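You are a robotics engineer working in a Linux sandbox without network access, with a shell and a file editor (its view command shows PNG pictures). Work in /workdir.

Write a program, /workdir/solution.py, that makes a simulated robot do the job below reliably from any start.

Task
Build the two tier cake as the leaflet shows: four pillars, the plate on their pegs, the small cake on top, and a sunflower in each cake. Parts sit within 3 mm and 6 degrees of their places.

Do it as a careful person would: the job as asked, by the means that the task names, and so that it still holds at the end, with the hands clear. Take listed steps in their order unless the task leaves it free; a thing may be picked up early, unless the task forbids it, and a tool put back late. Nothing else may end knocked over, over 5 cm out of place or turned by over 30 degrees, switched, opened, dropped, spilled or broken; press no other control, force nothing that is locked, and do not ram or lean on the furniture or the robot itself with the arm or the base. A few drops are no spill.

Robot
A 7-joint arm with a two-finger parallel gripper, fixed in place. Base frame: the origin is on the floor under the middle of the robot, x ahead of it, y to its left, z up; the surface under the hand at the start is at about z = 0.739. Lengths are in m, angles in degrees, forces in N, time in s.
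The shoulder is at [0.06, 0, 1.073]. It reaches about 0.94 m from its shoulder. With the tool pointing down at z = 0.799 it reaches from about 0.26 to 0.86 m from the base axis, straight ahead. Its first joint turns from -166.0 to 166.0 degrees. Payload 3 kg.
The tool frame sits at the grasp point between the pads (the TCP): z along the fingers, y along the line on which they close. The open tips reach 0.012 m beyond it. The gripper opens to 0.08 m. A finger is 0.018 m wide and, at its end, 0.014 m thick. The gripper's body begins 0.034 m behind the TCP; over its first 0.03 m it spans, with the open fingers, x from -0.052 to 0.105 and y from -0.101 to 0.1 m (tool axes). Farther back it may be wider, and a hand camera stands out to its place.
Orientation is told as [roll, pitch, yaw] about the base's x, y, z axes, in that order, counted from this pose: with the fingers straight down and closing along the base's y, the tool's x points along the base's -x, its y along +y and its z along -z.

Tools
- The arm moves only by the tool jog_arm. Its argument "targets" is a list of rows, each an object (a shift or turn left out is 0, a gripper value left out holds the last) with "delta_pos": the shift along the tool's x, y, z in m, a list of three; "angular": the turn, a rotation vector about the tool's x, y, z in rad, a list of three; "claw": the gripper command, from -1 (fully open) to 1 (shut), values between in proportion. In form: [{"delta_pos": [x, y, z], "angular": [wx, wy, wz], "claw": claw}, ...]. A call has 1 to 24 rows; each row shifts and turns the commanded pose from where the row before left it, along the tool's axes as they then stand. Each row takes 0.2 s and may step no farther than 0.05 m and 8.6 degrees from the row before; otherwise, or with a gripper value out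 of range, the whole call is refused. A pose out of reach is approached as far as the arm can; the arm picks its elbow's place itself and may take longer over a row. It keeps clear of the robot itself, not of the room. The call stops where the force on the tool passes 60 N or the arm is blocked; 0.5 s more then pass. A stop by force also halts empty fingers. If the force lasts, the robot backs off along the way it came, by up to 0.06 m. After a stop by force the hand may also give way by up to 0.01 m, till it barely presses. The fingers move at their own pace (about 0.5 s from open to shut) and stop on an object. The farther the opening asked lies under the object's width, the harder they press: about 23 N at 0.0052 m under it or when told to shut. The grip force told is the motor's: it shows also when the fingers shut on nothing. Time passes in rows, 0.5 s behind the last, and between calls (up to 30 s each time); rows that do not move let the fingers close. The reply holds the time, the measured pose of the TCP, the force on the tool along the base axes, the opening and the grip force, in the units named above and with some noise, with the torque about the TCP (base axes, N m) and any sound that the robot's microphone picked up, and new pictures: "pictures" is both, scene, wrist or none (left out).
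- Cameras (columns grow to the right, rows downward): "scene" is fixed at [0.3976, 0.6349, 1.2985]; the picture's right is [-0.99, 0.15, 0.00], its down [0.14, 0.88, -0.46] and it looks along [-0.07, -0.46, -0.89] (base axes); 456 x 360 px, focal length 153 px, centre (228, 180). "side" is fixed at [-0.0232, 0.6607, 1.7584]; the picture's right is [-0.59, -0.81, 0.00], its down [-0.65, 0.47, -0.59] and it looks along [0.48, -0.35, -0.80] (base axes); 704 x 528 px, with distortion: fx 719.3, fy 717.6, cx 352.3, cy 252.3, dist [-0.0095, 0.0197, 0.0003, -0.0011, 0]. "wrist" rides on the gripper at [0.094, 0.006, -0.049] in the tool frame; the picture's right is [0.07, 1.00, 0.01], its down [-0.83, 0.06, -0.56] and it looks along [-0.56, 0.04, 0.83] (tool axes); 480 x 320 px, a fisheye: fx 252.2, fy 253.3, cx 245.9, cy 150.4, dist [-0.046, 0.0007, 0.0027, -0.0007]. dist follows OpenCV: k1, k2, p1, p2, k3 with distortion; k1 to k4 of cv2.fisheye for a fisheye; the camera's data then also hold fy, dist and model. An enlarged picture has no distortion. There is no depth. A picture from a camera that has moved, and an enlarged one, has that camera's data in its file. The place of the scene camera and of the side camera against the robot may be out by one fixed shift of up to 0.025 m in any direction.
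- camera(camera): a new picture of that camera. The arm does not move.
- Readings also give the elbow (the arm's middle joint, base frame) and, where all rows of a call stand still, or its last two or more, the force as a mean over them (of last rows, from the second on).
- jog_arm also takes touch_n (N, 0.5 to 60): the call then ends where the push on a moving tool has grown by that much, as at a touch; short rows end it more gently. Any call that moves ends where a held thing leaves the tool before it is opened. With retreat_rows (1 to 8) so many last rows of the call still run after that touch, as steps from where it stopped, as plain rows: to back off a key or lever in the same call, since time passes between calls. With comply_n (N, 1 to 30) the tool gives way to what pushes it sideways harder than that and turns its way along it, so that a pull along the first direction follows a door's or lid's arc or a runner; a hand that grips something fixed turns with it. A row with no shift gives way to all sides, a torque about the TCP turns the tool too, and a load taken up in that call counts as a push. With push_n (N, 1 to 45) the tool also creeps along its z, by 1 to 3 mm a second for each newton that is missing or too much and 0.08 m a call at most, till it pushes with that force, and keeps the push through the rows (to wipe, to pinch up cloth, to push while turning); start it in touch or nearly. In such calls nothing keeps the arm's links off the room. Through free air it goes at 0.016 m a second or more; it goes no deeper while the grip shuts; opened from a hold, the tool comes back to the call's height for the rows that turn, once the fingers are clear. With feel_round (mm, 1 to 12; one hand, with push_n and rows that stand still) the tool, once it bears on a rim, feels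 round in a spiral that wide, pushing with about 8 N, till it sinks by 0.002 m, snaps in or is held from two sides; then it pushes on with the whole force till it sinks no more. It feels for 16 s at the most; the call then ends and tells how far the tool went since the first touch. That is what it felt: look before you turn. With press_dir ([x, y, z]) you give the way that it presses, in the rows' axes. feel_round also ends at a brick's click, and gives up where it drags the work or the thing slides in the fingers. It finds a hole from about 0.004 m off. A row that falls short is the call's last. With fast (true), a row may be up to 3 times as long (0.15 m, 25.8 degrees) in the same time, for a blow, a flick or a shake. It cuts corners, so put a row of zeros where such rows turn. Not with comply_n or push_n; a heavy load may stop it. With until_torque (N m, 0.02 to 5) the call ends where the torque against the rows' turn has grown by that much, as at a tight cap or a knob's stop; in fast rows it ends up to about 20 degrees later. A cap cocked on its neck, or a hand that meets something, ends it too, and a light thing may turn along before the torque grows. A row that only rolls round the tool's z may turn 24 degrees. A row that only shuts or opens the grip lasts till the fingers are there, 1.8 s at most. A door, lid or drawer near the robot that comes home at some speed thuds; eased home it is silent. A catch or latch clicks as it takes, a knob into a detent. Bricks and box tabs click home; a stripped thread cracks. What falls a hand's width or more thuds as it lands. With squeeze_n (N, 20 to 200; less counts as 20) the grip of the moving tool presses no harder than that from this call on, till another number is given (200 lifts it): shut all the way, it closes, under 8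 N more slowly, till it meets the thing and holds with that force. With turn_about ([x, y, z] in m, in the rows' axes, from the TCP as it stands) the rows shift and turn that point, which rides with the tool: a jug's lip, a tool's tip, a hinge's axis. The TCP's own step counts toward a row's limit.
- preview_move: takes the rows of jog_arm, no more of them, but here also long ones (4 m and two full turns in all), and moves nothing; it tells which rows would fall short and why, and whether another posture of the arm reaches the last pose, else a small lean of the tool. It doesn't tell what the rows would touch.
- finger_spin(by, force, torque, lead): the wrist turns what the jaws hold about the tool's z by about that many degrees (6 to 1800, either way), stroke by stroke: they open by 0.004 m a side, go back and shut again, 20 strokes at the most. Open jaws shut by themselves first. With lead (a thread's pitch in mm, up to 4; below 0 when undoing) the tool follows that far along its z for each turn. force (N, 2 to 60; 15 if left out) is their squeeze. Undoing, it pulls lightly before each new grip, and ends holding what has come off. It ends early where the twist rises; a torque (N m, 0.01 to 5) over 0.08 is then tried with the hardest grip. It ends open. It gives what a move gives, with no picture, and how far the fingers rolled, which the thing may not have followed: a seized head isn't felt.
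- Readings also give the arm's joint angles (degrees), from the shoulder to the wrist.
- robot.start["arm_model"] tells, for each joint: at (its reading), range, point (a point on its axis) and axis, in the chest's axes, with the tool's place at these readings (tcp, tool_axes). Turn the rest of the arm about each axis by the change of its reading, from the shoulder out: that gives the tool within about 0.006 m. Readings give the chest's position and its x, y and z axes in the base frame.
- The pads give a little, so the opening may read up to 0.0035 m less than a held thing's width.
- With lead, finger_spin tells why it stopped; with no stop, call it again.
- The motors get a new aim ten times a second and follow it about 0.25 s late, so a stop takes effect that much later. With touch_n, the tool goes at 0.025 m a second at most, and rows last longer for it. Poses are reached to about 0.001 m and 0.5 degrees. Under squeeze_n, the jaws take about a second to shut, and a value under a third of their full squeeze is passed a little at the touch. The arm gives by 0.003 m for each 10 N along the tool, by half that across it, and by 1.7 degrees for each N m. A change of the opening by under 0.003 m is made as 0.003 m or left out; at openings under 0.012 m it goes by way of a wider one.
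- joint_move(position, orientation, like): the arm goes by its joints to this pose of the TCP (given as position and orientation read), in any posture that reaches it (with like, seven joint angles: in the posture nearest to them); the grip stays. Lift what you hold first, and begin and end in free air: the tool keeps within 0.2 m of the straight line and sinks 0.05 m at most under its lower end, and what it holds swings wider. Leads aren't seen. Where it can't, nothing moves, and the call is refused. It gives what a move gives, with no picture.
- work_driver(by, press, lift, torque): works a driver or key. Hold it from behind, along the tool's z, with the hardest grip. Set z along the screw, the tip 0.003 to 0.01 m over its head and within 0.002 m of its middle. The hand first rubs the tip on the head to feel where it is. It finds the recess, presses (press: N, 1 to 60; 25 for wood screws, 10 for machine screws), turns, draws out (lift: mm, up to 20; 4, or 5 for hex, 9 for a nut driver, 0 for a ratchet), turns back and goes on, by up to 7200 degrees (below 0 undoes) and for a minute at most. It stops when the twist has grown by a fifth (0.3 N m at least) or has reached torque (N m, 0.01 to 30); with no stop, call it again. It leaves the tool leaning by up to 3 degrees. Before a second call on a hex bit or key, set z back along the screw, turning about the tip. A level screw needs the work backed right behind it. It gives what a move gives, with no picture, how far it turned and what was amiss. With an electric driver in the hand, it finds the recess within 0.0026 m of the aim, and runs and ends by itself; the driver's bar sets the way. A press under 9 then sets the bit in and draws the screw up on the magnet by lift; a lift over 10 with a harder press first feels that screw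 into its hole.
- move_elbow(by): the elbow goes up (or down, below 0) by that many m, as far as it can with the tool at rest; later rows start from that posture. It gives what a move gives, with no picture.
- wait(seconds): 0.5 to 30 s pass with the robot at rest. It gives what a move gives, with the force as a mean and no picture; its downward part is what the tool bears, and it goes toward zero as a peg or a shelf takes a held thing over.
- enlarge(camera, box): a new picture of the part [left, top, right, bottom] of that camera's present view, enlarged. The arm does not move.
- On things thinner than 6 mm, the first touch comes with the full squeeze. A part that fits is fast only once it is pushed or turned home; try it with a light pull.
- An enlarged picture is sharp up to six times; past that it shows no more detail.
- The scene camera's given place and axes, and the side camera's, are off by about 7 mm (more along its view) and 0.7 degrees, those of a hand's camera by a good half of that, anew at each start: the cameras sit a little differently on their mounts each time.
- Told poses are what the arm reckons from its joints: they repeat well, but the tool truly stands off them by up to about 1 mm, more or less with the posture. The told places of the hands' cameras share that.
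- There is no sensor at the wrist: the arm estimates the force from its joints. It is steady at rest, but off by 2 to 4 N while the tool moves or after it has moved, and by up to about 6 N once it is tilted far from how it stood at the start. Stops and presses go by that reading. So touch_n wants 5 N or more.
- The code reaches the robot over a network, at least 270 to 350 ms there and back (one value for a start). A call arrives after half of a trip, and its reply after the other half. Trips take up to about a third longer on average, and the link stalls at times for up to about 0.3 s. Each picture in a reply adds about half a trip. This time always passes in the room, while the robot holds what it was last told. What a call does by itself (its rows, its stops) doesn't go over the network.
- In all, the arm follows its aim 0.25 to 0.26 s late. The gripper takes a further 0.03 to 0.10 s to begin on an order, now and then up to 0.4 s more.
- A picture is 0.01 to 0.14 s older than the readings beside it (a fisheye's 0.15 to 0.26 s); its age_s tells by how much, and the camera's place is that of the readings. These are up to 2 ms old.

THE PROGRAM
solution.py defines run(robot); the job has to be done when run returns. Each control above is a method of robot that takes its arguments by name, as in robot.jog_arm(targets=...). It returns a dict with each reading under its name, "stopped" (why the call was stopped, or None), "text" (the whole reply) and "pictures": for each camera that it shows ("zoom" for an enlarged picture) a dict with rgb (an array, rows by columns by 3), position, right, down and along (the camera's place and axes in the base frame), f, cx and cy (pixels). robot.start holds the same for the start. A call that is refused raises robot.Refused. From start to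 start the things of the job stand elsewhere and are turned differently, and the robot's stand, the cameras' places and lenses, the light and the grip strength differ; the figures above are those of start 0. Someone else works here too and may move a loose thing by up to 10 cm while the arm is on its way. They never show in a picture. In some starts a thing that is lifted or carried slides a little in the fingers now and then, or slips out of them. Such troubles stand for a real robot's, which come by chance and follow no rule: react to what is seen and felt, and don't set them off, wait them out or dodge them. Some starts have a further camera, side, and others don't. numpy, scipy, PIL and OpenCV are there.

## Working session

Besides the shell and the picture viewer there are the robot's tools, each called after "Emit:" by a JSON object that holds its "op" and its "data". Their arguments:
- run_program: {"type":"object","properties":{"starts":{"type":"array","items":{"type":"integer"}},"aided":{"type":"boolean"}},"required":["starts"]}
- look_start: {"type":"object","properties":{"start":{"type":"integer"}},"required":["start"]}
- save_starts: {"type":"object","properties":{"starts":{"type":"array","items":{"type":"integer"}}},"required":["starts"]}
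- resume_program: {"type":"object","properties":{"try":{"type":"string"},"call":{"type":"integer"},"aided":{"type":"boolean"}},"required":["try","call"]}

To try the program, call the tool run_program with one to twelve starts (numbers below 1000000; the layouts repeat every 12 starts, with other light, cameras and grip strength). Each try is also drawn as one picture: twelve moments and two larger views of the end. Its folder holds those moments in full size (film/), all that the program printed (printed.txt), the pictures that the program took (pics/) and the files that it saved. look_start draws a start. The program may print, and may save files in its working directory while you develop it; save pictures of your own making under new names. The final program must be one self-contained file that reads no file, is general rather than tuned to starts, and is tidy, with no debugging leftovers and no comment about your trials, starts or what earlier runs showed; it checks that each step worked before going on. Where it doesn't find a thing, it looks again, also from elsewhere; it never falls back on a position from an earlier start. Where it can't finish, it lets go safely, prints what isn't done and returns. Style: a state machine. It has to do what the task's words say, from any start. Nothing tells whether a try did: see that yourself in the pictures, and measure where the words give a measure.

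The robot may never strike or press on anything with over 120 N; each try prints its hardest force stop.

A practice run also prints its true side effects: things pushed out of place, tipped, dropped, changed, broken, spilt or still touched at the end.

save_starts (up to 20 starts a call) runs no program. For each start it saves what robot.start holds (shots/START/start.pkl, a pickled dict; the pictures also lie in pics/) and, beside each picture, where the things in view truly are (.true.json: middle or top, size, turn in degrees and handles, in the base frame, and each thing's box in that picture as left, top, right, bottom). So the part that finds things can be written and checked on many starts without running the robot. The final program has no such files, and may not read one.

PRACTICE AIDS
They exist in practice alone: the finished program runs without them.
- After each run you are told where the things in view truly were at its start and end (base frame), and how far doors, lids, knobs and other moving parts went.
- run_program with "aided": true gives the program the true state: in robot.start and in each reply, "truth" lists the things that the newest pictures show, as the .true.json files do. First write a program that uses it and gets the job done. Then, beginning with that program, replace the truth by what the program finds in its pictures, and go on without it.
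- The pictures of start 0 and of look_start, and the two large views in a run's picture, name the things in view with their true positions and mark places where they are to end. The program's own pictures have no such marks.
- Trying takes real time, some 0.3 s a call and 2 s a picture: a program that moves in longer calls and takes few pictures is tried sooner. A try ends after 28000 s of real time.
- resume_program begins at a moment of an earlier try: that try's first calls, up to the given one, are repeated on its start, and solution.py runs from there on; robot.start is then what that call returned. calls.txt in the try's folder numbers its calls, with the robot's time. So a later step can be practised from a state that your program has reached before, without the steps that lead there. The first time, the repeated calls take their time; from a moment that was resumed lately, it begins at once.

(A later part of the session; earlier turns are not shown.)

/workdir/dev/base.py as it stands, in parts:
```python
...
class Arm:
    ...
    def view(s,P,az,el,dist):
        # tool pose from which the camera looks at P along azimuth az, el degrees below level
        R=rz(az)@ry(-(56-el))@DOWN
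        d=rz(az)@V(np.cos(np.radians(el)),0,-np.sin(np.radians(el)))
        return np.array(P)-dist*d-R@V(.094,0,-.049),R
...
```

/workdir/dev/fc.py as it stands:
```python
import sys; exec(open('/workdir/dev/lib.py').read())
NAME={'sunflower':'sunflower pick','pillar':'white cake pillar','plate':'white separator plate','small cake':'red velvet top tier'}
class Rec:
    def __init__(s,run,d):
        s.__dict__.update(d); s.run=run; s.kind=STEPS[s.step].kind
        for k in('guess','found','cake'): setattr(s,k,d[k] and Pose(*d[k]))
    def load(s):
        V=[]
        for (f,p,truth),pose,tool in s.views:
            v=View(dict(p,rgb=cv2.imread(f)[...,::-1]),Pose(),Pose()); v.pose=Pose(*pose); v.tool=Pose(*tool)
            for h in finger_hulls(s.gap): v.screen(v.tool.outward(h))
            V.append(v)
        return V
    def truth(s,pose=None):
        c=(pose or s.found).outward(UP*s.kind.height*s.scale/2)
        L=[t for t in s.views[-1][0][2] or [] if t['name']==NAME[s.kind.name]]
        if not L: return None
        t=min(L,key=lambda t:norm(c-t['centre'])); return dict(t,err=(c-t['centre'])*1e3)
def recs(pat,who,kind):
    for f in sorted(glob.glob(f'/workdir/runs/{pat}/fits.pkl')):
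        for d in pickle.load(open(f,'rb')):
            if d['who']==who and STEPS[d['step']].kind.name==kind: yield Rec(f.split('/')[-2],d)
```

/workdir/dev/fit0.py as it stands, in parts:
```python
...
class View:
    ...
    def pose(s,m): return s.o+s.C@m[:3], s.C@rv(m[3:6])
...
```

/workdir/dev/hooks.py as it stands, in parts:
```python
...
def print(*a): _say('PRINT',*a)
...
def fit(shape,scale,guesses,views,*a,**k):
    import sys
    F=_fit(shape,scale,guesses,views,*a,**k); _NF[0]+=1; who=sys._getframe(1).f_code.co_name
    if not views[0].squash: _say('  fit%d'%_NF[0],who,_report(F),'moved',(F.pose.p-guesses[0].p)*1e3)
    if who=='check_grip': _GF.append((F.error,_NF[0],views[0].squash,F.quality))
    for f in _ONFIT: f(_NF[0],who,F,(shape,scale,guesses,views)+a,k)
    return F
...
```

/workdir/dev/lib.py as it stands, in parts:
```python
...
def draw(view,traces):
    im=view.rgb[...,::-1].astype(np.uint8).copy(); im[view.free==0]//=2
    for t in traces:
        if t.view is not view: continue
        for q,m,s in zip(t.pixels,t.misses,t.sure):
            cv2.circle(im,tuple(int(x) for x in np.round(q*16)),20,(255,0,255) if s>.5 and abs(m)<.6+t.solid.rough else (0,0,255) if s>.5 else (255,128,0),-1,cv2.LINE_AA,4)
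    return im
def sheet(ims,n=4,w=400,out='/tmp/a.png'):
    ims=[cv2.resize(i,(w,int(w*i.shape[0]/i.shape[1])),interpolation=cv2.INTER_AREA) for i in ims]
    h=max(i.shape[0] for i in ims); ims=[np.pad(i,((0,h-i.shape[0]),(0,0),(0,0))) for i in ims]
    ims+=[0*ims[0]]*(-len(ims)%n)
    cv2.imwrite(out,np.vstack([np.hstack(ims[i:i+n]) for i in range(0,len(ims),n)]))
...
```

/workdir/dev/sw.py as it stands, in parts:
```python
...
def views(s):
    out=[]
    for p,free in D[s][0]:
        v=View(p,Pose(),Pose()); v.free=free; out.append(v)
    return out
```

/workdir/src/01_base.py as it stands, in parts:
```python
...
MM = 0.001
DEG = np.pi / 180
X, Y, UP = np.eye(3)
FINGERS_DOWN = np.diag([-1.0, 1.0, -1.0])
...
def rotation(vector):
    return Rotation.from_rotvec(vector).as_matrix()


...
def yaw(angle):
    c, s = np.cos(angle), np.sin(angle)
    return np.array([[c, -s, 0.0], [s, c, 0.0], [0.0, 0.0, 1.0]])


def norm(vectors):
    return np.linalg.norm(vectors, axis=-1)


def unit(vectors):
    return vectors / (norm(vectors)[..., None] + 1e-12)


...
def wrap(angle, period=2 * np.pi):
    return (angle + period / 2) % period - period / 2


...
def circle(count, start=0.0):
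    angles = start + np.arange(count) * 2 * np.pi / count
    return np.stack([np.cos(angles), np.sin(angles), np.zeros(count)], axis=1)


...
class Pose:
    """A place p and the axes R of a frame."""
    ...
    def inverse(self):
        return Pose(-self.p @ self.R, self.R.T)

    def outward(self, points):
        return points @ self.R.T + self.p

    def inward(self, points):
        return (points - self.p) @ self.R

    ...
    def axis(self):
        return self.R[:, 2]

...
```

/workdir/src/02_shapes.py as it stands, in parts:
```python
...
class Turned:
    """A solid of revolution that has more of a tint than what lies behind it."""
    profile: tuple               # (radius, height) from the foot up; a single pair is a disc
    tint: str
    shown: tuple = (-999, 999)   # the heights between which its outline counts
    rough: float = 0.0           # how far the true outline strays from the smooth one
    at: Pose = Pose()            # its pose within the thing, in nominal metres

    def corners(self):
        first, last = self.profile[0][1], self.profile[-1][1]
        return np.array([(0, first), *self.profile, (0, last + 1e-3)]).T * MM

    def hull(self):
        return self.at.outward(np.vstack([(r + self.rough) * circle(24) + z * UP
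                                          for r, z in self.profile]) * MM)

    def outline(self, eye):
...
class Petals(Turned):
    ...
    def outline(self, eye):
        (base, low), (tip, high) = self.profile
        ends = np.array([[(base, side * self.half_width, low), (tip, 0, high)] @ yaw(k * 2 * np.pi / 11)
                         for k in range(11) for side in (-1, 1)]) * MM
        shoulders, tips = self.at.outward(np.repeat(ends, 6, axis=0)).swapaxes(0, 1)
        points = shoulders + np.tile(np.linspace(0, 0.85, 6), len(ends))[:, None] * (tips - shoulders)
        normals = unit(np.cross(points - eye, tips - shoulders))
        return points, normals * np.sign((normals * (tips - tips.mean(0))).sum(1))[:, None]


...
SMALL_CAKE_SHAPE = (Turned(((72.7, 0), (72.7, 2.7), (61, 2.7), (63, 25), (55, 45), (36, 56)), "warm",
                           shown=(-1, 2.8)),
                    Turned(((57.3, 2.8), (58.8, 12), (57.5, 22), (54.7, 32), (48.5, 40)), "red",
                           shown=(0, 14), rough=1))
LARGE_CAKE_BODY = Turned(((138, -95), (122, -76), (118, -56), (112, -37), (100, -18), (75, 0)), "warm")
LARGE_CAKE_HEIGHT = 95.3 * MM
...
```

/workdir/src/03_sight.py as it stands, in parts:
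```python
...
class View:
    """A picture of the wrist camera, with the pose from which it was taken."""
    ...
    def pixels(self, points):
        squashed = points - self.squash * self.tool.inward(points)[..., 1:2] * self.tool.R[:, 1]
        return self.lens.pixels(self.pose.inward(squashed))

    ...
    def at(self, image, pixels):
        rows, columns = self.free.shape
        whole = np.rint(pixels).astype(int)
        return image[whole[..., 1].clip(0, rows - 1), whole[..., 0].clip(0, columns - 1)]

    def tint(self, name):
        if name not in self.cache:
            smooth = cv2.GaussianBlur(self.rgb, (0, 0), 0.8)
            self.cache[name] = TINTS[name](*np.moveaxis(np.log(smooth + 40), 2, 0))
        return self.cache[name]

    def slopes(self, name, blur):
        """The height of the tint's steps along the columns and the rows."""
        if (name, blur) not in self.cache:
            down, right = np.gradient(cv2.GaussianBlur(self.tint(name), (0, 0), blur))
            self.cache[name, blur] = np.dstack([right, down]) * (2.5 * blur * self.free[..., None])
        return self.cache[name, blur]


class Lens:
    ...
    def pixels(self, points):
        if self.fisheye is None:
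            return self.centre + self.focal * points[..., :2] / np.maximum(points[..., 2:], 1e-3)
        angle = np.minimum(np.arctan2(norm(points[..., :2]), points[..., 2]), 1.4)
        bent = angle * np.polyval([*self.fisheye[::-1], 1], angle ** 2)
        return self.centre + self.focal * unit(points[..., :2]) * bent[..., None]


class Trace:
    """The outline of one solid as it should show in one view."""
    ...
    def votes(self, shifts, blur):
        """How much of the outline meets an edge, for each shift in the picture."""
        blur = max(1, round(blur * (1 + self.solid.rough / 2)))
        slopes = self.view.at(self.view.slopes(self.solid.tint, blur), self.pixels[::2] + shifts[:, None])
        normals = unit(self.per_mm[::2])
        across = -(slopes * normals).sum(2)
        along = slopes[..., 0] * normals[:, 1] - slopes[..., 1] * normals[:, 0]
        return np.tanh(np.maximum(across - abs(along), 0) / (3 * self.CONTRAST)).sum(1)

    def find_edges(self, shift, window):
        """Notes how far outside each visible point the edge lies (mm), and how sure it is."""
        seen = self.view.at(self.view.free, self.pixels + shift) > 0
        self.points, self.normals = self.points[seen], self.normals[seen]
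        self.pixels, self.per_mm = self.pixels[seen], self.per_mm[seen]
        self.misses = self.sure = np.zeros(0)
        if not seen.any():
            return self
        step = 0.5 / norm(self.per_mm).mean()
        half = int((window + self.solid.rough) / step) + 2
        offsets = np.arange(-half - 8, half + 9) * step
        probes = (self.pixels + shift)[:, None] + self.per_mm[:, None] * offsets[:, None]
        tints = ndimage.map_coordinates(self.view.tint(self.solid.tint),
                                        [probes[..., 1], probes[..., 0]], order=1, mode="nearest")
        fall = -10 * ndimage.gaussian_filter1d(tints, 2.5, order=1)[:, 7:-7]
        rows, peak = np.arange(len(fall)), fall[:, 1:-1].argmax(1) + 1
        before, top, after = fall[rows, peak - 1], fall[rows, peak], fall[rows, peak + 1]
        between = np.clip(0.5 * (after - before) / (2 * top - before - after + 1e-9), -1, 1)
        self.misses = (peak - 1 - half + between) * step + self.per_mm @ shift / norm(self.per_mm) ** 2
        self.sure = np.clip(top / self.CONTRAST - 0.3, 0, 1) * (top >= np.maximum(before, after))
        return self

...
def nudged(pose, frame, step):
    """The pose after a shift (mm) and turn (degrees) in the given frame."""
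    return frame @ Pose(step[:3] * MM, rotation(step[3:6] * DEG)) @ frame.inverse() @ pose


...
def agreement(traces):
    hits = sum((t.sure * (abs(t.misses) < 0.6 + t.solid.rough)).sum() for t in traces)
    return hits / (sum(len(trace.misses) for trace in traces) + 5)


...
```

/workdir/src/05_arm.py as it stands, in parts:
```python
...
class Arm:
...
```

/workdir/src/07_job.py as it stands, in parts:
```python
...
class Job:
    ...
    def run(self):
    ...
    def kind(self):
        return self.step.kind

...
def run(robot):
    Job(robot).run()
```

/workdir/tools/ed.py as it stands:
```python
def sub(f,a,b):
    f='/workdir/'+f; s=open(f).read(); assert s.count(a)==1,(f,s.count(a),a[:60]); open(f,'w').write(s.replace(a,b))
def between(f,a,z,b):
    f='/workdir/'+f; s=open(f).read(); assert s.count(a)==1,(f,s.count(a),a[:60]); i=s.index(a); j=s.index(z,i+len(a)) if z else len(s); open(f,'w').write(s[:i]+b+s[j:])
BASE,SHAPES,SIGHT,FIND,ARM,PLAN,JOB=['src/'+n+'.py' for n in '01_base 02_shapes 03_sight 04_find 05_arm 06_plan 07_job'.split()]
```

View /tmp/a.png

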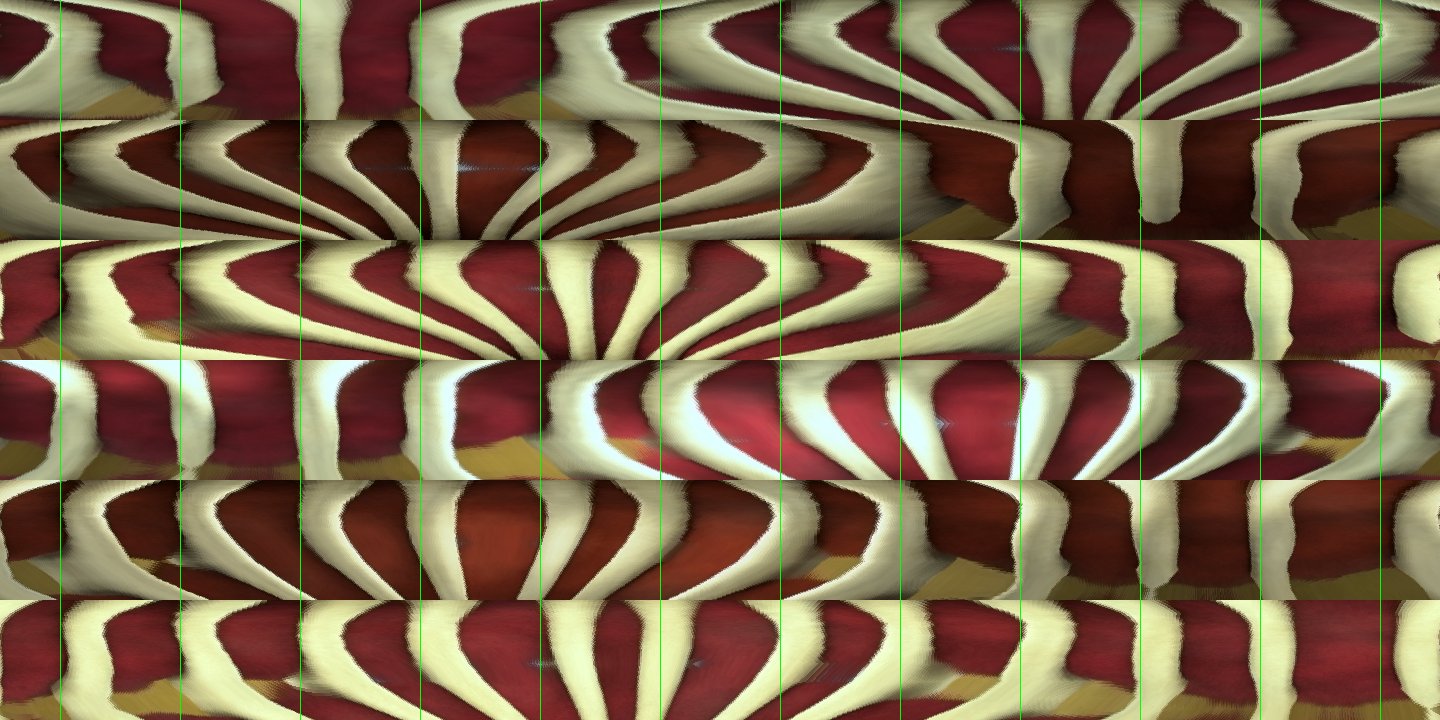

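```bash
cd /workdir && python - <<'P'
exec(open('tools/ed.py').read())
sub(SHAPES,'''    at: Pose = Pose()            # its pose within the thing, in nominal metres
''','''    at: Pose = Pose()            # its pose within the thing, in nominal metres
    either_way: bool = False     # whether what lies behind it may also have more of the tint
''')
sub(SHAPES,'''        return points, normals * np.sign((normals * (tips - tips.mean(0))).sum(1))[:, None]
''','''        normals *= np.sign((normals * (tips - tips.mean(0))).sum(1))[:, None]
        facing = abs(unit(eye - points) @ self.at.axis) > 0.25
        return points[facing], normals[facing]


@dataclass(frozen=True, eq=False)
class Ribs(Turned):
    """Twelve strands of icing that run up along the profile."""
    radii: tuple = ()

    def outline(self, eye):
        eye, ways = self.at.inward(eye), circle(12)[:, None]
        r, z, radii = ndimage.zoom(np.c_[self.profile, self.radii].T * MM, (1, 4), order=1)[..., None]
        middles = r * ways + z * UP
        along, rays = unit(np.gradient(middles, axis=1)), unit(eye - middles)
        facing = (np.cross(np.cross(UP, ways), along) * rays).sum(2) > 0.4
        normals = np.multiply.outer((-1, 1), unit(np.cross(along, rays)))
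        return (self.at.outward(np.vstack((middles + radii * normals)[:, facing])),
                np.vstack(normals[:, facing]) @ self.at.R.T)
''')
sub(SIGHT,'''        along = slopes[..., 0]''','''        across = abs(across) if self.solid.either_way else across
        along = slopes[..., 0]''')
sub(SIGHT,'''        rows, peak = np.arange(len(fall))''','''        fall = abs(fall) if self.solid.either_way else fall
        rows, peak = np.arange(len(fall))''')
P
python - <<'P'
exec(open('dev/fc.py').read())
from scipy.optimize import least_squares
data=[]
for who in('pick','verify'):
    for r in recs('032_*',who,'small cake'):
        if who=='verify' and r.run[-2:] in('61','70'): continue
        for v in r.load(): data.append((v,Pose(r.found.p,yaw((r.truth()['yaw']+15)*DEG)),r.scale))
x=np.r_[57,53,48,42,35,28, 27,37,44,49,52,51, 4.8,4.6,4.3,4,3.6,3.1, 4.5]
mk=lambda x:Ribs(tuple(zip(x[:6],x[6:12])),'white',radii=tuple(x[12:18]),at=Pose(R=yaw(x[18]*DEG)),rough=.5)
W=ndimage.zoom(np.eye(6),(1,4),order=1).T
for it,win in enumerate((3,2.5,2,1.5,1.5,1.5)):
    S=mk(x); A=[];b=[]; cl=np.c_[W@x[:6],W@x[6:12]]
    for v,P,sc in data:
        t=Trace(S,P,sc,v).find_edges(np.zeros(2),win); k=t.sure>.6
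        p=P.inward(t.points[k])/sc*1e3; n=t.normals[k]@P.R
        c=p[:,None]-n[:,None]*(W@x[12:18])[:,None]; j=norm(np.stack([norm(c[...,:2]),c[...,2]],-1)-cl).argmin(1); c=c[np.arange(len(j)),j]; way=unit(c*(1,1,0))
        A.append(np.c_[W[j]*(n*way).sum(1)[:,None],W[j]*n[:,2:],W[j],(np.cross(UP,c)*n).sum(1)*DEG]); b.append(t.misses[k]/sc)
    A=np.vstack(A); b=np.concatenate(b); w=np.ones(len(b))
    for i in range(10): d=np.linalg.solve((A.T*w)@A+3*np.eye(19),(A.T*w)@b); w=1/(1+((b-A@d)/.7)**2)
    x=x+d
print(x.round(1),len(b),'mad',np.median(abs(b)),[np.median(abs(b[A[:,12+k]>.5])).round(2) for k in range(6)],[(A[:,12+k]>.5).sum() for k in range(6)])
print([np.median((b/A[:,18])[A[:,12+k]>.5]).round(2) for k in range(6)])
sheet([draw(v,[Trace(mk(x),P,sc,v).find_edges(np.zeros(2),2)]) for v,P,sc in (data[0],data[3],data[14])],3,450)
# stem
for r in recs('032_*','check_grip','sunflower'):
    h=Pose(*r.views[0][2]).inverse()@r.found
    if abs(h.axis[0])>.1: print(r.run[-2:],r.n,'%d'%(h.axis[0]/DEG),'%.2f'%r.q,end='; ')
P
```

```text
[57.9 55.8 50.3 43.4 35.2 27.5 27.5 39.2 47.6 52.2 54.4 53.9  4.7  4.8  4.4  3.6  2.9  2.5  4.1] 9137 mad 0.7651658512015528 [np.float64(0.86), np.float64(0.83), np.float64(0.84), np.float64(0.73), np.float64(0.76), np.float64(0.76)] [np.int64(178), np.int64(625), np.int64(1417), np.int64(2341), np.int64(2489), np.int64(2087)]
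[np.float64(0.06), np.float64(0.31), np.float64(0.09), np.float64(-0.03), np.float64(0.01), np.float64(-0.02)]
60 124 37 0.80; 60 132 36 0.82; 60 139 34 0.85; 60 146 36 0.83; 61 6 -11 0.83; 61 14 -11 0.80; 61 21 -11 0.82; 61 28 -13 0.78; 63 6 -11 0.87; 63 14 -11 0.78; 63 21 -11 0.82; 63 28 -12 0.81; 63 124 30 0.69; 63 132 30 0.72; 63 139 30 0.74; 63 146 30 0.81; 64 124 20 0.17; 64 131 19 0.03; 64 151 -27 0.43; 64 159 -27 0.49; 64 166 -26 0.47; 64 173 -26 0.52; 65 26 39 0.72; 65 34 31 0.20; 65 186 -11 0.73; 65 194 -11 0.82; 65 201 -11 0.82; 65 208 -11 0.85; 66 126 42 0.84; 66 134 41 0.87; 66 141 40 0.90; 66 148 39 0.90; 68 125 -11 0.68; 68 133 -11 0.73; 68 140 -11 0.75; 68 147 -10 0.75; 70 6 -10 0.57; 70 14 -11 0.52; 70 21 -11 0.60; 70 28 -10 0.63; 70 124 41 0.69; 70 132 41 0.75; 70 139 40 0.73; 70 146 40 0.80; 71 124 22 0.70; 71 132 22 0.69; 71 139 21 0.76; 71 146 21 0.83; 
```

View /tmp/a.png

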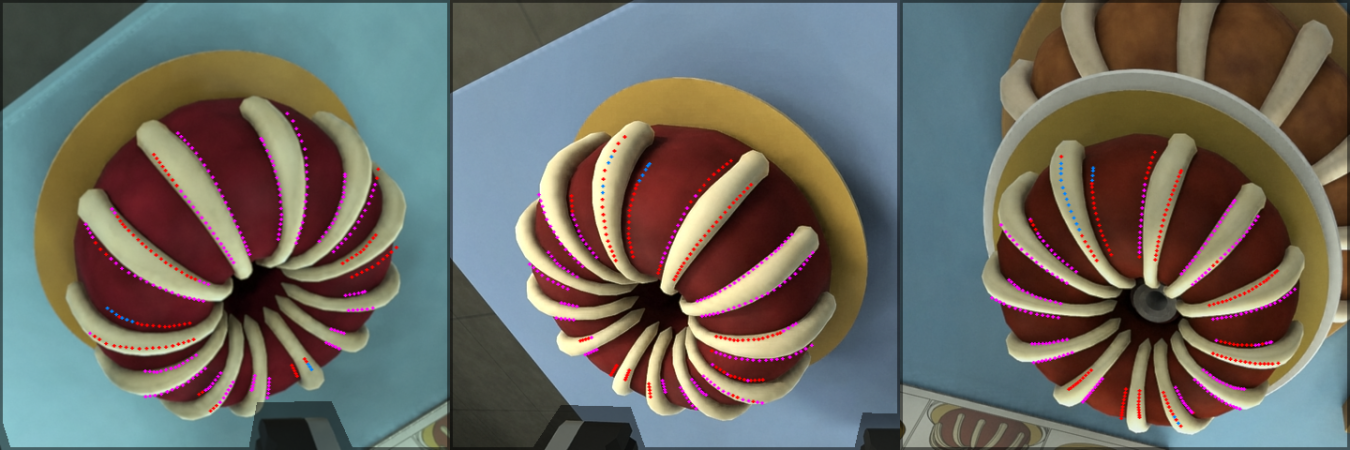

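```bash
cd /workdir && python - <<'P'
exec(open('tools/ed.py').read())
sub(SHAPES,'''    """Twelve strands of icing that run up along the profile."""
    radii: tuple = ()
''','''    """Strands of icing that run up along the profile, one at each of the angles."""
    radii: tuple = ()
    angles: tuple = ()
''')
sub(SHAPES,'circle(12)[:, None]','np.array([[yaw(angle) @ X] for angle in self.angles])')
sub(SHAPES,'LARGE_CAKE_BODY =','''ICING = Ribs(((57.9, 27.5), (55.8, 39.2), (50.3, 47.6), (43.4, 52.2), (35.2, 54.4), (27.5, 53.9)), "white",
             rough=0.5, radii=(5.1, 5, 4.6, 3.9, 3.2, 2.7))
LARGE_CAKE_BODY =''')
open(SIGHT,'a').write('''

def measured_icing(pose, scale, view):
    """The small cake's icing, with each strand at the angle at which it shows."""
    rings = np.array([r * circle(1440) + z * UP for r, z in ICING.profile[-3:]])
    tints = view.at(view.tint(ICING.tint), view.pixels(pose.outward(rings * MM * scale)))
    iced = tints > (np.percentile(tints, 30) + np.percentile(tints, 85)) / 2
    share = ndimage.gaussian_filter1d(iced.mean(0), 18, mode="wrap")
    peaks = (share == ndimage.maximum_filter1d(share, 120, mode="wrap")) & (share > 0.3)
    return replace(ICING, angles=tuple(np.flatnonzero(peaks) * 2 * np.pi / len(share)))
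''')
P
cat > dev/e12.py <<'P'
exec(open('dev/fc.py').read())
picks={r.run:r for r in recs('032_*','pick','small cake')}
def grip_fit(shape,r,view,held,pivots,spread):
    pads=view.tool@Pose(8*MM*UP); sq=1-(r.gap+Arm.PAD_GIVE*r.squeeze)/(r.kind.width*r.scale); fits=[]
    for view.squash in sq+np.linspace(-.03,.03,5):
        fits.append((fit(shape,r.scale,[nudged(view.tool@held,pads,np.r_[0,0,0,0,a,0]) for a in pivots],[view],spread,7,pads),view.squash))
    return min(fits,key=lambda f:f[0].error)
ims=[]
for run,p in picks.items():
    v=p.load()[0]; I=measured_icing(p.found,p.scale,v); y0=p.truth()['yaw']-p.found.heading/DEG
    R=list(recs(run,'check_grip','small cake'))[:3]; o='%s n%d %.2f T%s'%(run[-2:],len(I.angles),agreement([Trace(I,p.found,p.scale,v).find_edges(np.zeros(2),2)]),[r.truth()['tilt'] for r in R])
    for shape,piv in ((SMALL_CAKE_SHAPE,(0,-6,6,-12,12)),(SMALL_CAKE_SHAPE+(I,),(0,-6,6,-12,12))):
        held=Pose(*R[0].views[0][2]).inverse()@R[0].guess; o+=' |'
        for r in R:
            v=r.load()[0]; F,v.squash=grip_fit(shape,r,v,held,piv,[2,1.5,3,4,5,3]); held=v.tool.inverse()@F.pose; o+=' %.1f'%(F.pose.tilt/DEG)
        t=r.truth(F.pose); o+=' q%.2f e%s y%+.0f'%(F.quality,(t['err']@v.tool.R*(1,np.sign(held.p[1]),1)).round(1),wrap(F.pose.heading/DEG+y0-t['yaw'],360))
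    if run[-2:] in('69','61','71'): ims.append(draw(v,F.traces))
    print(o,'sq %.2f'%v.squash)
sheet(ims,3,480)
P
python dev/e12.py
```

```text
60 n12 0.91 T[6, 3, 6] | 8.5 1.5 3.5 q0.80 e[0.1 0.5 0.4] y+2 | 6.0 1.6 4.5 q0.83 e[-0.   0.4 -1.1] y-1 sq 0.11
61 n12 0.93 T[0, 5, 5] | 4.4 2.0 1.8 q0.64 e[-2.9 -2.3  1.8] y+0 | 6.7 2.6 3.5 q0.71 e[ 0.1 -1.5 -4.2] y+3 sq 0.17
62 n12 0.92 T[2, 4, 3] | 2.7 2.4 2.4 q0.93 e[-0.7 -0.7 -0.6] y-3 | 2.0 2.1 1.9 q0.93 e[-0.5 -0.6 -1.1] y+1 sq 0.11
63 n12 0.93 T[6, 2, 4] | 6.8 1.7 3.2 q0.63 e[-5.2 -3.5  4.2] y+4 | 7.4 1.0 1.7 q0.67 e[-2.9 -3.  -0.6] y+3 sq 0.13
64 n12 0.91 T[2, 2, 1] | 3.5 2.6 1.5 q0.93 e[ 1.  -0.  -2.7] y+2 | 3.8 0.4 2.4 q0.85 e[ 1.1 -0.  -2.9] y-2 sq 0.16
65 n12 0.93 T[13, 13, 14] | 11.0 4.1 2.3 q0.65 e[ 4.3  2.6 -6.1] y-11 | 14.7 15.3 16.0 q0.74 e[-1.   1.5  4.8] y-5 sq 0.06
66 n12 0.95 T[1, 3, 3] | 3.1 1.1 0.3 q0.83 e[-1.8 -0.6  0.3] y+0 | 3.6 0.3 0.5 q0.83 e[-2.2 -0.5  1.7] y+2 sq 0.10
67 n12 0.91 T[3, 2, 1] | 4.2 1.3 0.4 q0.91 e[-1.  -0.6  2.1] y-0 | 4.5 1.2 1.2 q0.81 e[-0.2 -0.5 -0.9] y+2 sq 0.14
68 n12 0.95 T[1, 3, 2] | 6.8 3.4 1.2 q0.92 e[-0.2 -0.7 -1.5] y-2 | 5.7 2.8 1.4 q0.84 e[ 0.1 -0.6 -2.2] y-1 sq 0.08
69 n13 0.87 T[2, 12, 10] | 3.0 9.5 3.8 q0.88 e[ 1.4  2.2 -4.4] y+0 | 2.9 11.4 9.7 q0.86 e[-0.8  1.4  1.7] y+1 sq 0.11
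70 n12 0.90 T[1, 3, 4] | 2.5 0.6 1.9 q0.90 e[ 1.4 -0.8 -3.4] y+1 | 2.7 3.0 2.8 q0.81 e[-1.2 -0.2  1.8] y-1 sq 0.14
71 n12 0.90 T[1, 1, 6] | 1.8 2.5 6.2 q0.83 e[-2.4 -1.1  2.6] y-1 | 1.5 3.6 8.0 q0.74 e[-2.6 -1.5  1.2] y-2 sq 0.08
```

View /tmp/a.png

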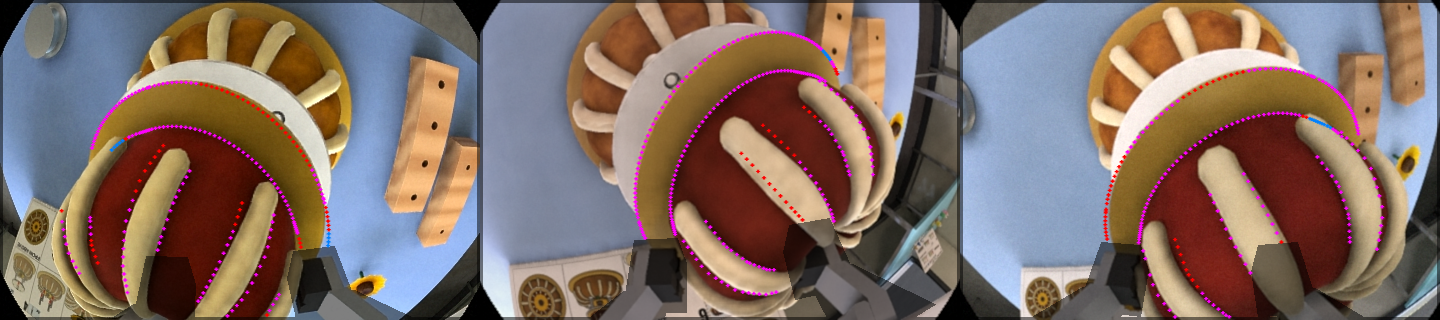

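```bash
cd /workdir && cat > dev/e13.py <<'P'
exec(open('dev/e12.py').read().split('ims=[]')[0])
def pixels(self,points):
    q=self.J.inward(points) if self.squash else 0
    return self.lens.pixels(self.pose.inward(self.J.outward(q*(1+self.squash*np.array([K,-1,K2]))) if self.squash else points))
View.pixels=pixels
for K,K2,flat in eval(sys.argv[1]):
    E=[]
    for run,p in picks.items():
        v=p.load()[0]; I=measured_icing(p.found,p.scale,v); R=list(recs(run,'check_grip','small cake'))[:3]
        held=Pose(*R[0].views[0][2]).inverse()@R[0].guess; side=np.sign(held.p[1])
        for r in R:
            v=r.load()[0]; v.J=v.tool@Pose(0*UP,rotation(-X*side*15*DEG*flat)); F,v.squash=grip_fit(SMALL_CAKE_SHAPE+(I,),r,v,held,(0,-7,7),[2,1.5,3,4,5,3]); held=v.tool.inverse()@F.pose
            t=r.truth(F.pose); E.append([F.error,F.quality,F.pose.tilt/DEG-t['tilt'],*(t['err']@v.tool.R*(1,side,1)),v.squash-1+(r.gap+Arm.PAD_GIVE*r.squeeze)/(r.kind.width*r.scale)])
    E=np.array(E); print(K,K2,flat,'%.3f'%E[:,0].mean(),E.mean(0)[1:],E.std(0)[1:])
P
(python dev/e13.py "[(0,0,0),(.25,.25,0),(.5,.5,0)]" & python dev/e13.py "[(0,0,1),(.25,.25,1),(.5,.5,1)]"; wait)
```

```text
0 0 0 0.345 [ 0.79 -0.15 -0.56 -0.19 -0.68  0.02] [0.1  2.63 1.6  1.51 2.59 0.01]
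0.25 0.25 0 0.336 [ 0.78  0.31 -2.21 -0.46 -0.71  0.01] [0.1  2.26 2.43 1.58 3.47 0.02]
0.5 0.5 0 0.333 [ 0.79 -0.12 -3.96 -0.51  0.29  0.  ] [0.11 2.38 2.23 1.58 2.86 0.02]
0 0 1 0.380 [ 0.71  0.8   0.21 -0.46 -1.23  0.02] [0.11 3.85 2.27 1.95 4.19 0.02]
0.25 0.25 1 0.368 [ 0.71  0.61 -1.23 -1.13 -2.57  0.01] [0.11 3.79 2.48 2.   3.9  0.02]
0.5 0.5 1 0.369 [ 0.71  1.72 -3.06 -1.35 -0.    0.  ] [0.11 6.52 2.58 1.58 6.39 0.02]
```

```bash
cd /workdir && cat > dev/e14.py <<'P'
exec(open('dev/e13.py').read().split('for K,K2')[0]); K=K2=0
for run,p in list(picks.items())[int(sys.argv[1])::2]:
    v=p.load()[0]; I=measured_icing(p.found,p.scale,v); r=list(recs(run,'check_grip','small cake'))[0]
    v=r.load()[0]; held=v.tool.inverse()@r.guess; side=np.sign(held.p[1]); out=[]
    for a in range(-45,46,15):
      for b in (-30,-15,0,15):
        v.J=v.tool@Pose(0*UP,yaw(a*DEG)@rotation(-X*side*b*DEG)); F,sq=grip_fit(SMALL_CAKE_SHAPE+(I,),r,v,held,(0,),[3,3,3,4,5,3]); out.append((round(float(F.error),3),a,b,round(float(F.pose.tilt/DEG),1)))
    print(run[-2:],'side',side,'body',round(wrap(Pose(R=v.tool.R@FINGERS_DOWN).heading/DEG-r.truth()['yaw'],90)),'T',r.truth()['tilt'],sorted(out)[:2],[o for o in out if o[1:3]==(0,0)])
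P
(python dev/e14.py 0 & python dev/e14.py 1; wait)
```

```text
60 side 1.0 body -36 T 6 [(0.27, -15, 0, 5.7), (0.289, 0, -15, 6.4)] [(0.353, 0, 0, 5.9)]
62 side -1.0 body -26 T 2 [(0.213, 0, -15, 2.0), (0.216, 0, 0, 2.0)] [(0.216, 0, 0, 2.0)]
64 side 1.0 body 36 T 2 [(0.313, -15, 15, 3.5), (0.316, -15, 0, 8.2)] [(0.338, 0, 0, 3.8)]
66 side -1.0 body 3 T 1 [(0.266, -15, -15, 0.9), (0.269, 0, 0, 3.3)] [(0.269, 0, 0, 3.3)]
68 side 1.0 body 3 T 1 [(0.334, -15, 0, 3.9), (0.335, -30, 15, 4.8)] [(0.404, 0, 0, 5.1)]
70 side 1.0 body -39 T 1 [(0.279, -15, 0, 0.3), (0.328, -15, -15, 2.6)] [(0.359, 0, 0, 2.7)]
61 side -1.0 body -28 T 0 [(0.289, 15, -15, 2.8), (0.31, 15, 0, 4.2)] [(0.438, 0, 0, 6.8)]
63 side -1.0 body -14 T 6 [(0.286, 15, 0, 5.7), (0.335, 30, 15, 6.3)] [(0.392, 0, 0, 11.8)]
65 side -1.0 body 22 T 13 [(0.427, -30, -15, 4.8), (0.432, -30, -30, 5.9)] [(0.442, 0, 0, 6.1)]
67 side -1.0 body 16 T 3 [(0.309, 0, -15, 4.3), (0.338, 0, 0, 4.3)] [(0.338, 0, 0, 4.3)]
69 side 1.0 body 18 T 2 [(0.291, -15, 0, 0.3), (0.296, 0, -15, 1.5)] [(0.304, 0, 0, 2.9)]
71 side 1.0 body -39 T 1 [(0.338, -15, 0, 3.3), (0.35, -15, -15, 2.0)] [(0.362, 0, 0, 1.5)]
```

```bash
cd /workdir && wc -l src/*.py && cat src/01_base.py src/02_shapes.py
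```

```text
  119 src/01_base.py
  139 src/02_shapes.py
  229 src/03_sight.py
  166 src/04_find.py
  172 src/05_arm.py
  123 src/06_plan.py
  408 src/07_job.py
 1356 total
"""Builds the two tier cake: sunflower, four pillars, plate, small cake, sunflower.

Everything is measured with the wrist camera. A sweep over the table finds the things roughly by
their colours; their outlines, fitted in enlarged pictures, then give their poses on the table, in
the hand and on the cake. The state machine at the end of the file (class Job) takes each part
through FIND, PICK, CARRY, INSERT, RELEASE and VERIFY, and goes back wherever a check fails.
"""
from contextlib import suppress
from dataclasses import dataclass, replace
from functools import reduce
from itertools import product

import cv2
import numpy as np
from scipy import ndimage
from scipy.spatial.transform import Rotation

# ------------------------------------------------------------------------------------- geometry

MM = 0.001
DEG = np.pi / 180
X, Y, UP = np.eye(3)
FINGERS_DOWN = np.diag([-1.0, 1.0, -1.0])
SHOULDER = np.array([0.06, 0.0, 1.073])


class Trouble(Exception):
    """A step did not go as it should."""


def rotation(vector):
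    return Rotation.from_rotvec(vector).as_matrix()


def rotation_vector(matrix):
    return Rotation.from_matrix(matrix).as_rotvec()


def yaw(angle):
    c, s = np.cos(angle), np.sin(angle)
    return np.array([[c, -s, 0.0], [s, c, 0.0], [0.0, 0.0, 1.0]])


def norm(vectors):
    return np.linalg.norm(vectors, axis=-1)


def unit(vectors):
    return vectors / (norm(vectors)[..., None] + 1e-12)


def swing(a, b):
    """The shortest turn from direction a to direction b, as a rotation vector."""
    normal = np.cross(a, b)
    return unit(normal) * np.arctan2(norm(normal), a @ b)


def wrap(angle, period=2 * np.pi):
    return (angle + period / 2) % period - period / 2


def bearing(point):
    return np.arctan2(point[1], point[0] - SHOULDER[0])


def reach(point):
    return norm((point - SHOULDER)[:2])


def polar(angle, radius, z):
    return np.array([SHOULDER[0] + radius * np.cos(angle), radius * np.sin(angle), z])


def circle(count, start=0.0):
    angles = start + np.arange(count) * 2 * np.pi / count
    return np.stack([np.cos(angles), np.sin(angles), np.zeros(count)], axis=1)


def lattice(low, high, step=np.inf):
    """Points that fill a box; its corners alone when no step is given."""
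    axes = [np.linspace(a, b, 2 + int(abs(b - a) / step)) for a, b in zip(low, high)]
    return np.stack(np.meshgrid(*axes), axis=-1).reshape(-1, 3)


class Pose:
    """A place p and the axes R of a frame."""

    def __init__(self, p=(0, 0, 0), R=None):
        self.p = np.array(p, float)
        self.R = np.eye(3) if R is None else R

    def __matmul__(self, other):
        return Pose(self.outward(other.p), self.R @ other.R)

    def inverse(self):
        return Pose(-self.p @ self.R, self.R.T)

    def outward(self, points):
        return points @ self.R.T + self.p

    def inward(self, points):
        return (points - self.p) @ self.R

    def shifted(self, by):
        return Pose(self.p + by, self.R)

    @property
    def axis(self):
        return self.R[:, 2]

    @property
    def tilt(self):
        return np.arccos(np.clip(self.R[2, 2], -1, 1))

    @property
    def heading(self):
        return np.arctan2(self.R[1, 0] - self.R[0, 1], self.R[0, 0] + self.R[1, 1])


# --------------------------------------------------------------------------------------- shapes
# Sizes are those of the nominal kit, in mm; the scale of the kit at hand is measured.

TINTS = {
    "white": lambda r, g, b: 2 * np.minimum(r, b) - np.maximum(r, b),
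    "dark": lambda r, g, b: -(r + g) / 2,
    "green": lambda r, g, b: 1.5 * g - r,
    "yellow": lambda r, g, b: 1.5 * g - b,
    "warm": lambda r, g, b: r - b,
    "red": lambda r, g, b: r - 1.5 * g,
}


@dataclass(frozen=True, eq=False)
class Turned:
    """A solid of revolution that has more of a tint than what lies behind it."""
    profile: tuple               # (radius, height) from the foot up; a single pair is a disc
    tint: str
    shown: tuple = (-999, 999)   # the heights between which its outline counts
    rough: float = 0.0           # how far the true outline strays from the smooth one
    at: Pose = Pose()            # its pose within the thing, in nominal metres
    either_way: bool = False     # whether what lies behind it may also have more of the tint

    def corners(self):
        first, last = self.profile[0][1], self.profile[-1][1]
        return np.array([(0, first), *self.profile, (0, last + 1e-3)]).T * MM

    def hull(self):
        return self.at.outward(np.vstack([(r + self.rough) * circle(24) + z * UP
                                          for r, z in self.profile]) * MM)

    def outline(self, eye):
        """Points of the silhouette seen from the eye, and their outward normals."""
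        eye = self.at.inward(eye)
        r, z = self.corners()
        lengths = np.hypot(np.diff(r), np.diff(z))
        out, up = np.diff(z) / lengths, -np.diff(r) / lengths
        pieces = []
        for k in range(1, len(r) - 1):
            ring = circle(int(24 + r[k] / (0.4 * MM)))
            points = r[k] * ring + z[k] * UP
            below, above = out[k - 1] * ring + up[k - 1] * UP, out[k] * ring + up[k] * UP
            rim = ((eye - points) * below).sum(1) * ((eye - points) * above).sum(1) < 0
            across = ring if len(self.profile) == 1 else below + above
            pieces.append((points[rim], np.cross(UP, ring)[rim], across[rim]))
        for k in np.flatnonzero(out > 0.01):
            graze = (r[k] - up[k] * (eye[2] - z[k]) / out[k]) / (norm(eye[:2]) + 1e-9)
            for side in (-1, 1) if abs(graze) < 1 else ():
                way = yaw(np.arctan2(eye[1], eye[0]) + side * np.arccos(graze)) @ X
                a, b = r[k] * way + z[k] * UP, r[k + 1] * way + z[k + 1] * UP
                points = np.linspace(a, b, 3 + int(lengths[k] / (1.5 * MM)))[1:-1]
                pieces.append(np.broadcast_arrays(points, b - a, out[k] * way + up[k] * UP))
        points, along, across = (np.vstack(column) for column in zip(*pieces))
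        normals = unit(np.cross(points - eye, along))
        normals *= np.sign((normals * across).sum(1))[:, None]
        depths = np.linspace(-1, 1, 60)[:, None, None] * np.hypot(r.max(), np.ptp(z))
        rays = points + 0.5 * MM * normals + depths * unit(points - eye)
        covered = (norm(rays[..., :2]) < np.interp(rays[..., 2], z, r, 0, 0)).any(0)
        keep = ~covered & (points[:, 2] > self.shown[0] * MM) & (points[:, 2] < self.shown[1] * MM)
        return self.at.outward(points[keep]), normals[keep] @ self.at.R.T


@dataclass(frozen=True, eq=False)
class Petals(Turned):
    """A ring of eleven pointed petals; the profile runs from a petal's shoulders to its tip."""
    half_width: float = 0.0

    def outline(self, eye):
        (base, low), (tip, high) = self.profile
        ends = np.array([[(base, side * self.half_width, low), (tip, 0, high)] @ yaw(k * 2 * np.pi / 11)
                         for k in range(11) for side in (-1, 1)]) * MM
        shoulders, tips = self.at.outward(np.repeat(ends, 6, axis=0)).swapaxes(0, 1)
        points = shoulders + np.tile(np.linspace(0, 0.85, 6), len(ends))[:, None] * (tips - shoulders)
        normals = unit(np.cross(points - eye, tips - shoulders))
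        normals *= np.sign((normals * (tips - tips.mean(0))).sum(1))[:, None]
        facing = abs(unit(eye - points) @ self.at.axis) > 0.25
        return points[facing], normals[facing]


@dataclass(frozen=True, eq=False)
class Ribs(Turned):
    """Strands of icing that run up along the profile, one at each of the angles."""
    radii: tuple = ()
    angles: tuple = ()

    def outline(self, eye):
        eye, ways = self.at.inward(eye), np.array([[yaw(angle) @ X] for angle in self.angles])
        r, z, radii = ndimage.zoom(np.c_[self.profile, self.radii].T * MM, (1, 4), order=1)[..., None]
        middles = r * ways + z * UP
        along, rays = unit(np.gradient(middles, axis=1)), unit(eye - middles)
        facing = (np.cross(np.cross(UP, ways), along) * rays).sum(2) > 0.4
        normals = np.multiply.outer((-1, 1), unit(np.cross(along, rays)))
        return (self.at.outward(np.vstack((middles + radii * normals)[:, facing])),
                np.vstack(normals[:, facing]) @ self.at.R.T)


def placed(shape, pose):
    return tuple(replace(solid, at=pose @ solid.at) for solid in shape)


PEG_CIRCLE = 63 * MM * circle(4)


def four(shape):
    return sum((placed(shape, Pose(point)) for point in PEG_CIRCLE), ())


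TUBE = (Turned(((11.6, -14), (11.6, -0.3)), "green", shown=(-13, 1)),)
SOCKET = (Turned(((10.1, -3), (10.1, 0)), "white", shown=(-0.5, 1)), Turned(((5, -2),), "dark"))
LARGE_CAKE = TUBE + four(SOCKET)
HEART = (Turned(((17.1, 36.7), (17.1, 46.4), (15.6, 49.3), (12, 50.2), (2, 51.3)), "dark"),)
ROUND_FLOWER = HEART + (Turned(((40.7, 41),), "yellow", rough=3.5),)
FLOWER_SHAPE = HEART + (
    Petals(((40.25, 41.05), (45.15, 42.05)), "yellow", half_width=5),
    Petals(((38.85, 41), (41.75, 41.45)), "yellow", half_width=3.6, at=Pose(R=yaw(np.pi))))
WHOLE_PILLAR = (Turned(((3, 0), (4.5, 2), (4.5, 32.4), (10.1, 32.4), (10.1, 35.6), (7.7, 40.5),
                        (7.7, 84), (10.1, 87.5), (10.1, 91.3), (3.7, 91.3), (3.7, 96), (2.8, 97.6)),
                       "white"),)
PILLAR_SHAPE = (replace(WHOLE_PILLAR[0], shown=(33, 99)),)
PLATE_RIM = (Turned(((78.4, 0.5), (78.4, 6)), "white"),)
PLATE_SHAPE = PLATE_RIM + four((Turned(((4.25, 6),), "dark"),)) + (Turned(((3.9, 35),), "dark"),)
SMALL_CAKE_SHAPE = (Turned(((72.7, 0), (72.7, 2.7), (61, 2.7), (63, 25), (55, 45), (36, 56)), "warm",
                           shown=(-1, 2.8)),
                    Turned(((57.3, 2.8), (58.8, 12), (57.5, 22), (54.7, 32), (48.5, 40)), "red",
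                           shown=(0, 14), rough=1))
ICING = Ribs(((57.9, 27.5), (55.8, 39.2), (50.3, 47.6), (43.4, 52.2), (35.2, 54.4), (27.5, 53.9)), "white",
             rough=0.5, radii=(5.1, 5, 4.6, 3.9, 3.2, 2.7))
LARGE_CAKE_BODY = Turned(((138, -95), (122, -76), (118, -56), (112, -37), (100, -18), (75, 0)), "warm")
LARGE_CAKE_HEIGHT = 95.3 * MM
LEAFLET = np.vstack([lattice((0.42 * z - 6, -245, z), (185, 245, z)) for z in range(0, 261, 10)]) * MM


def finger_hulls(gap):
    """The tip and the shank of either finger, in the tool frame."""
    tip = lattice((-10, -1, -10), (10, 16, 13))
    shank = np.vstack([lattice((-10, 7, -9), (10, 17, -9)), lattice((-13, 14, -36), (13, 40, -36))])
    return [(part * MM + gap / 2 * Y) * (1, side, 1) for side in (-1, 1) for part in (tip, shank)]
```

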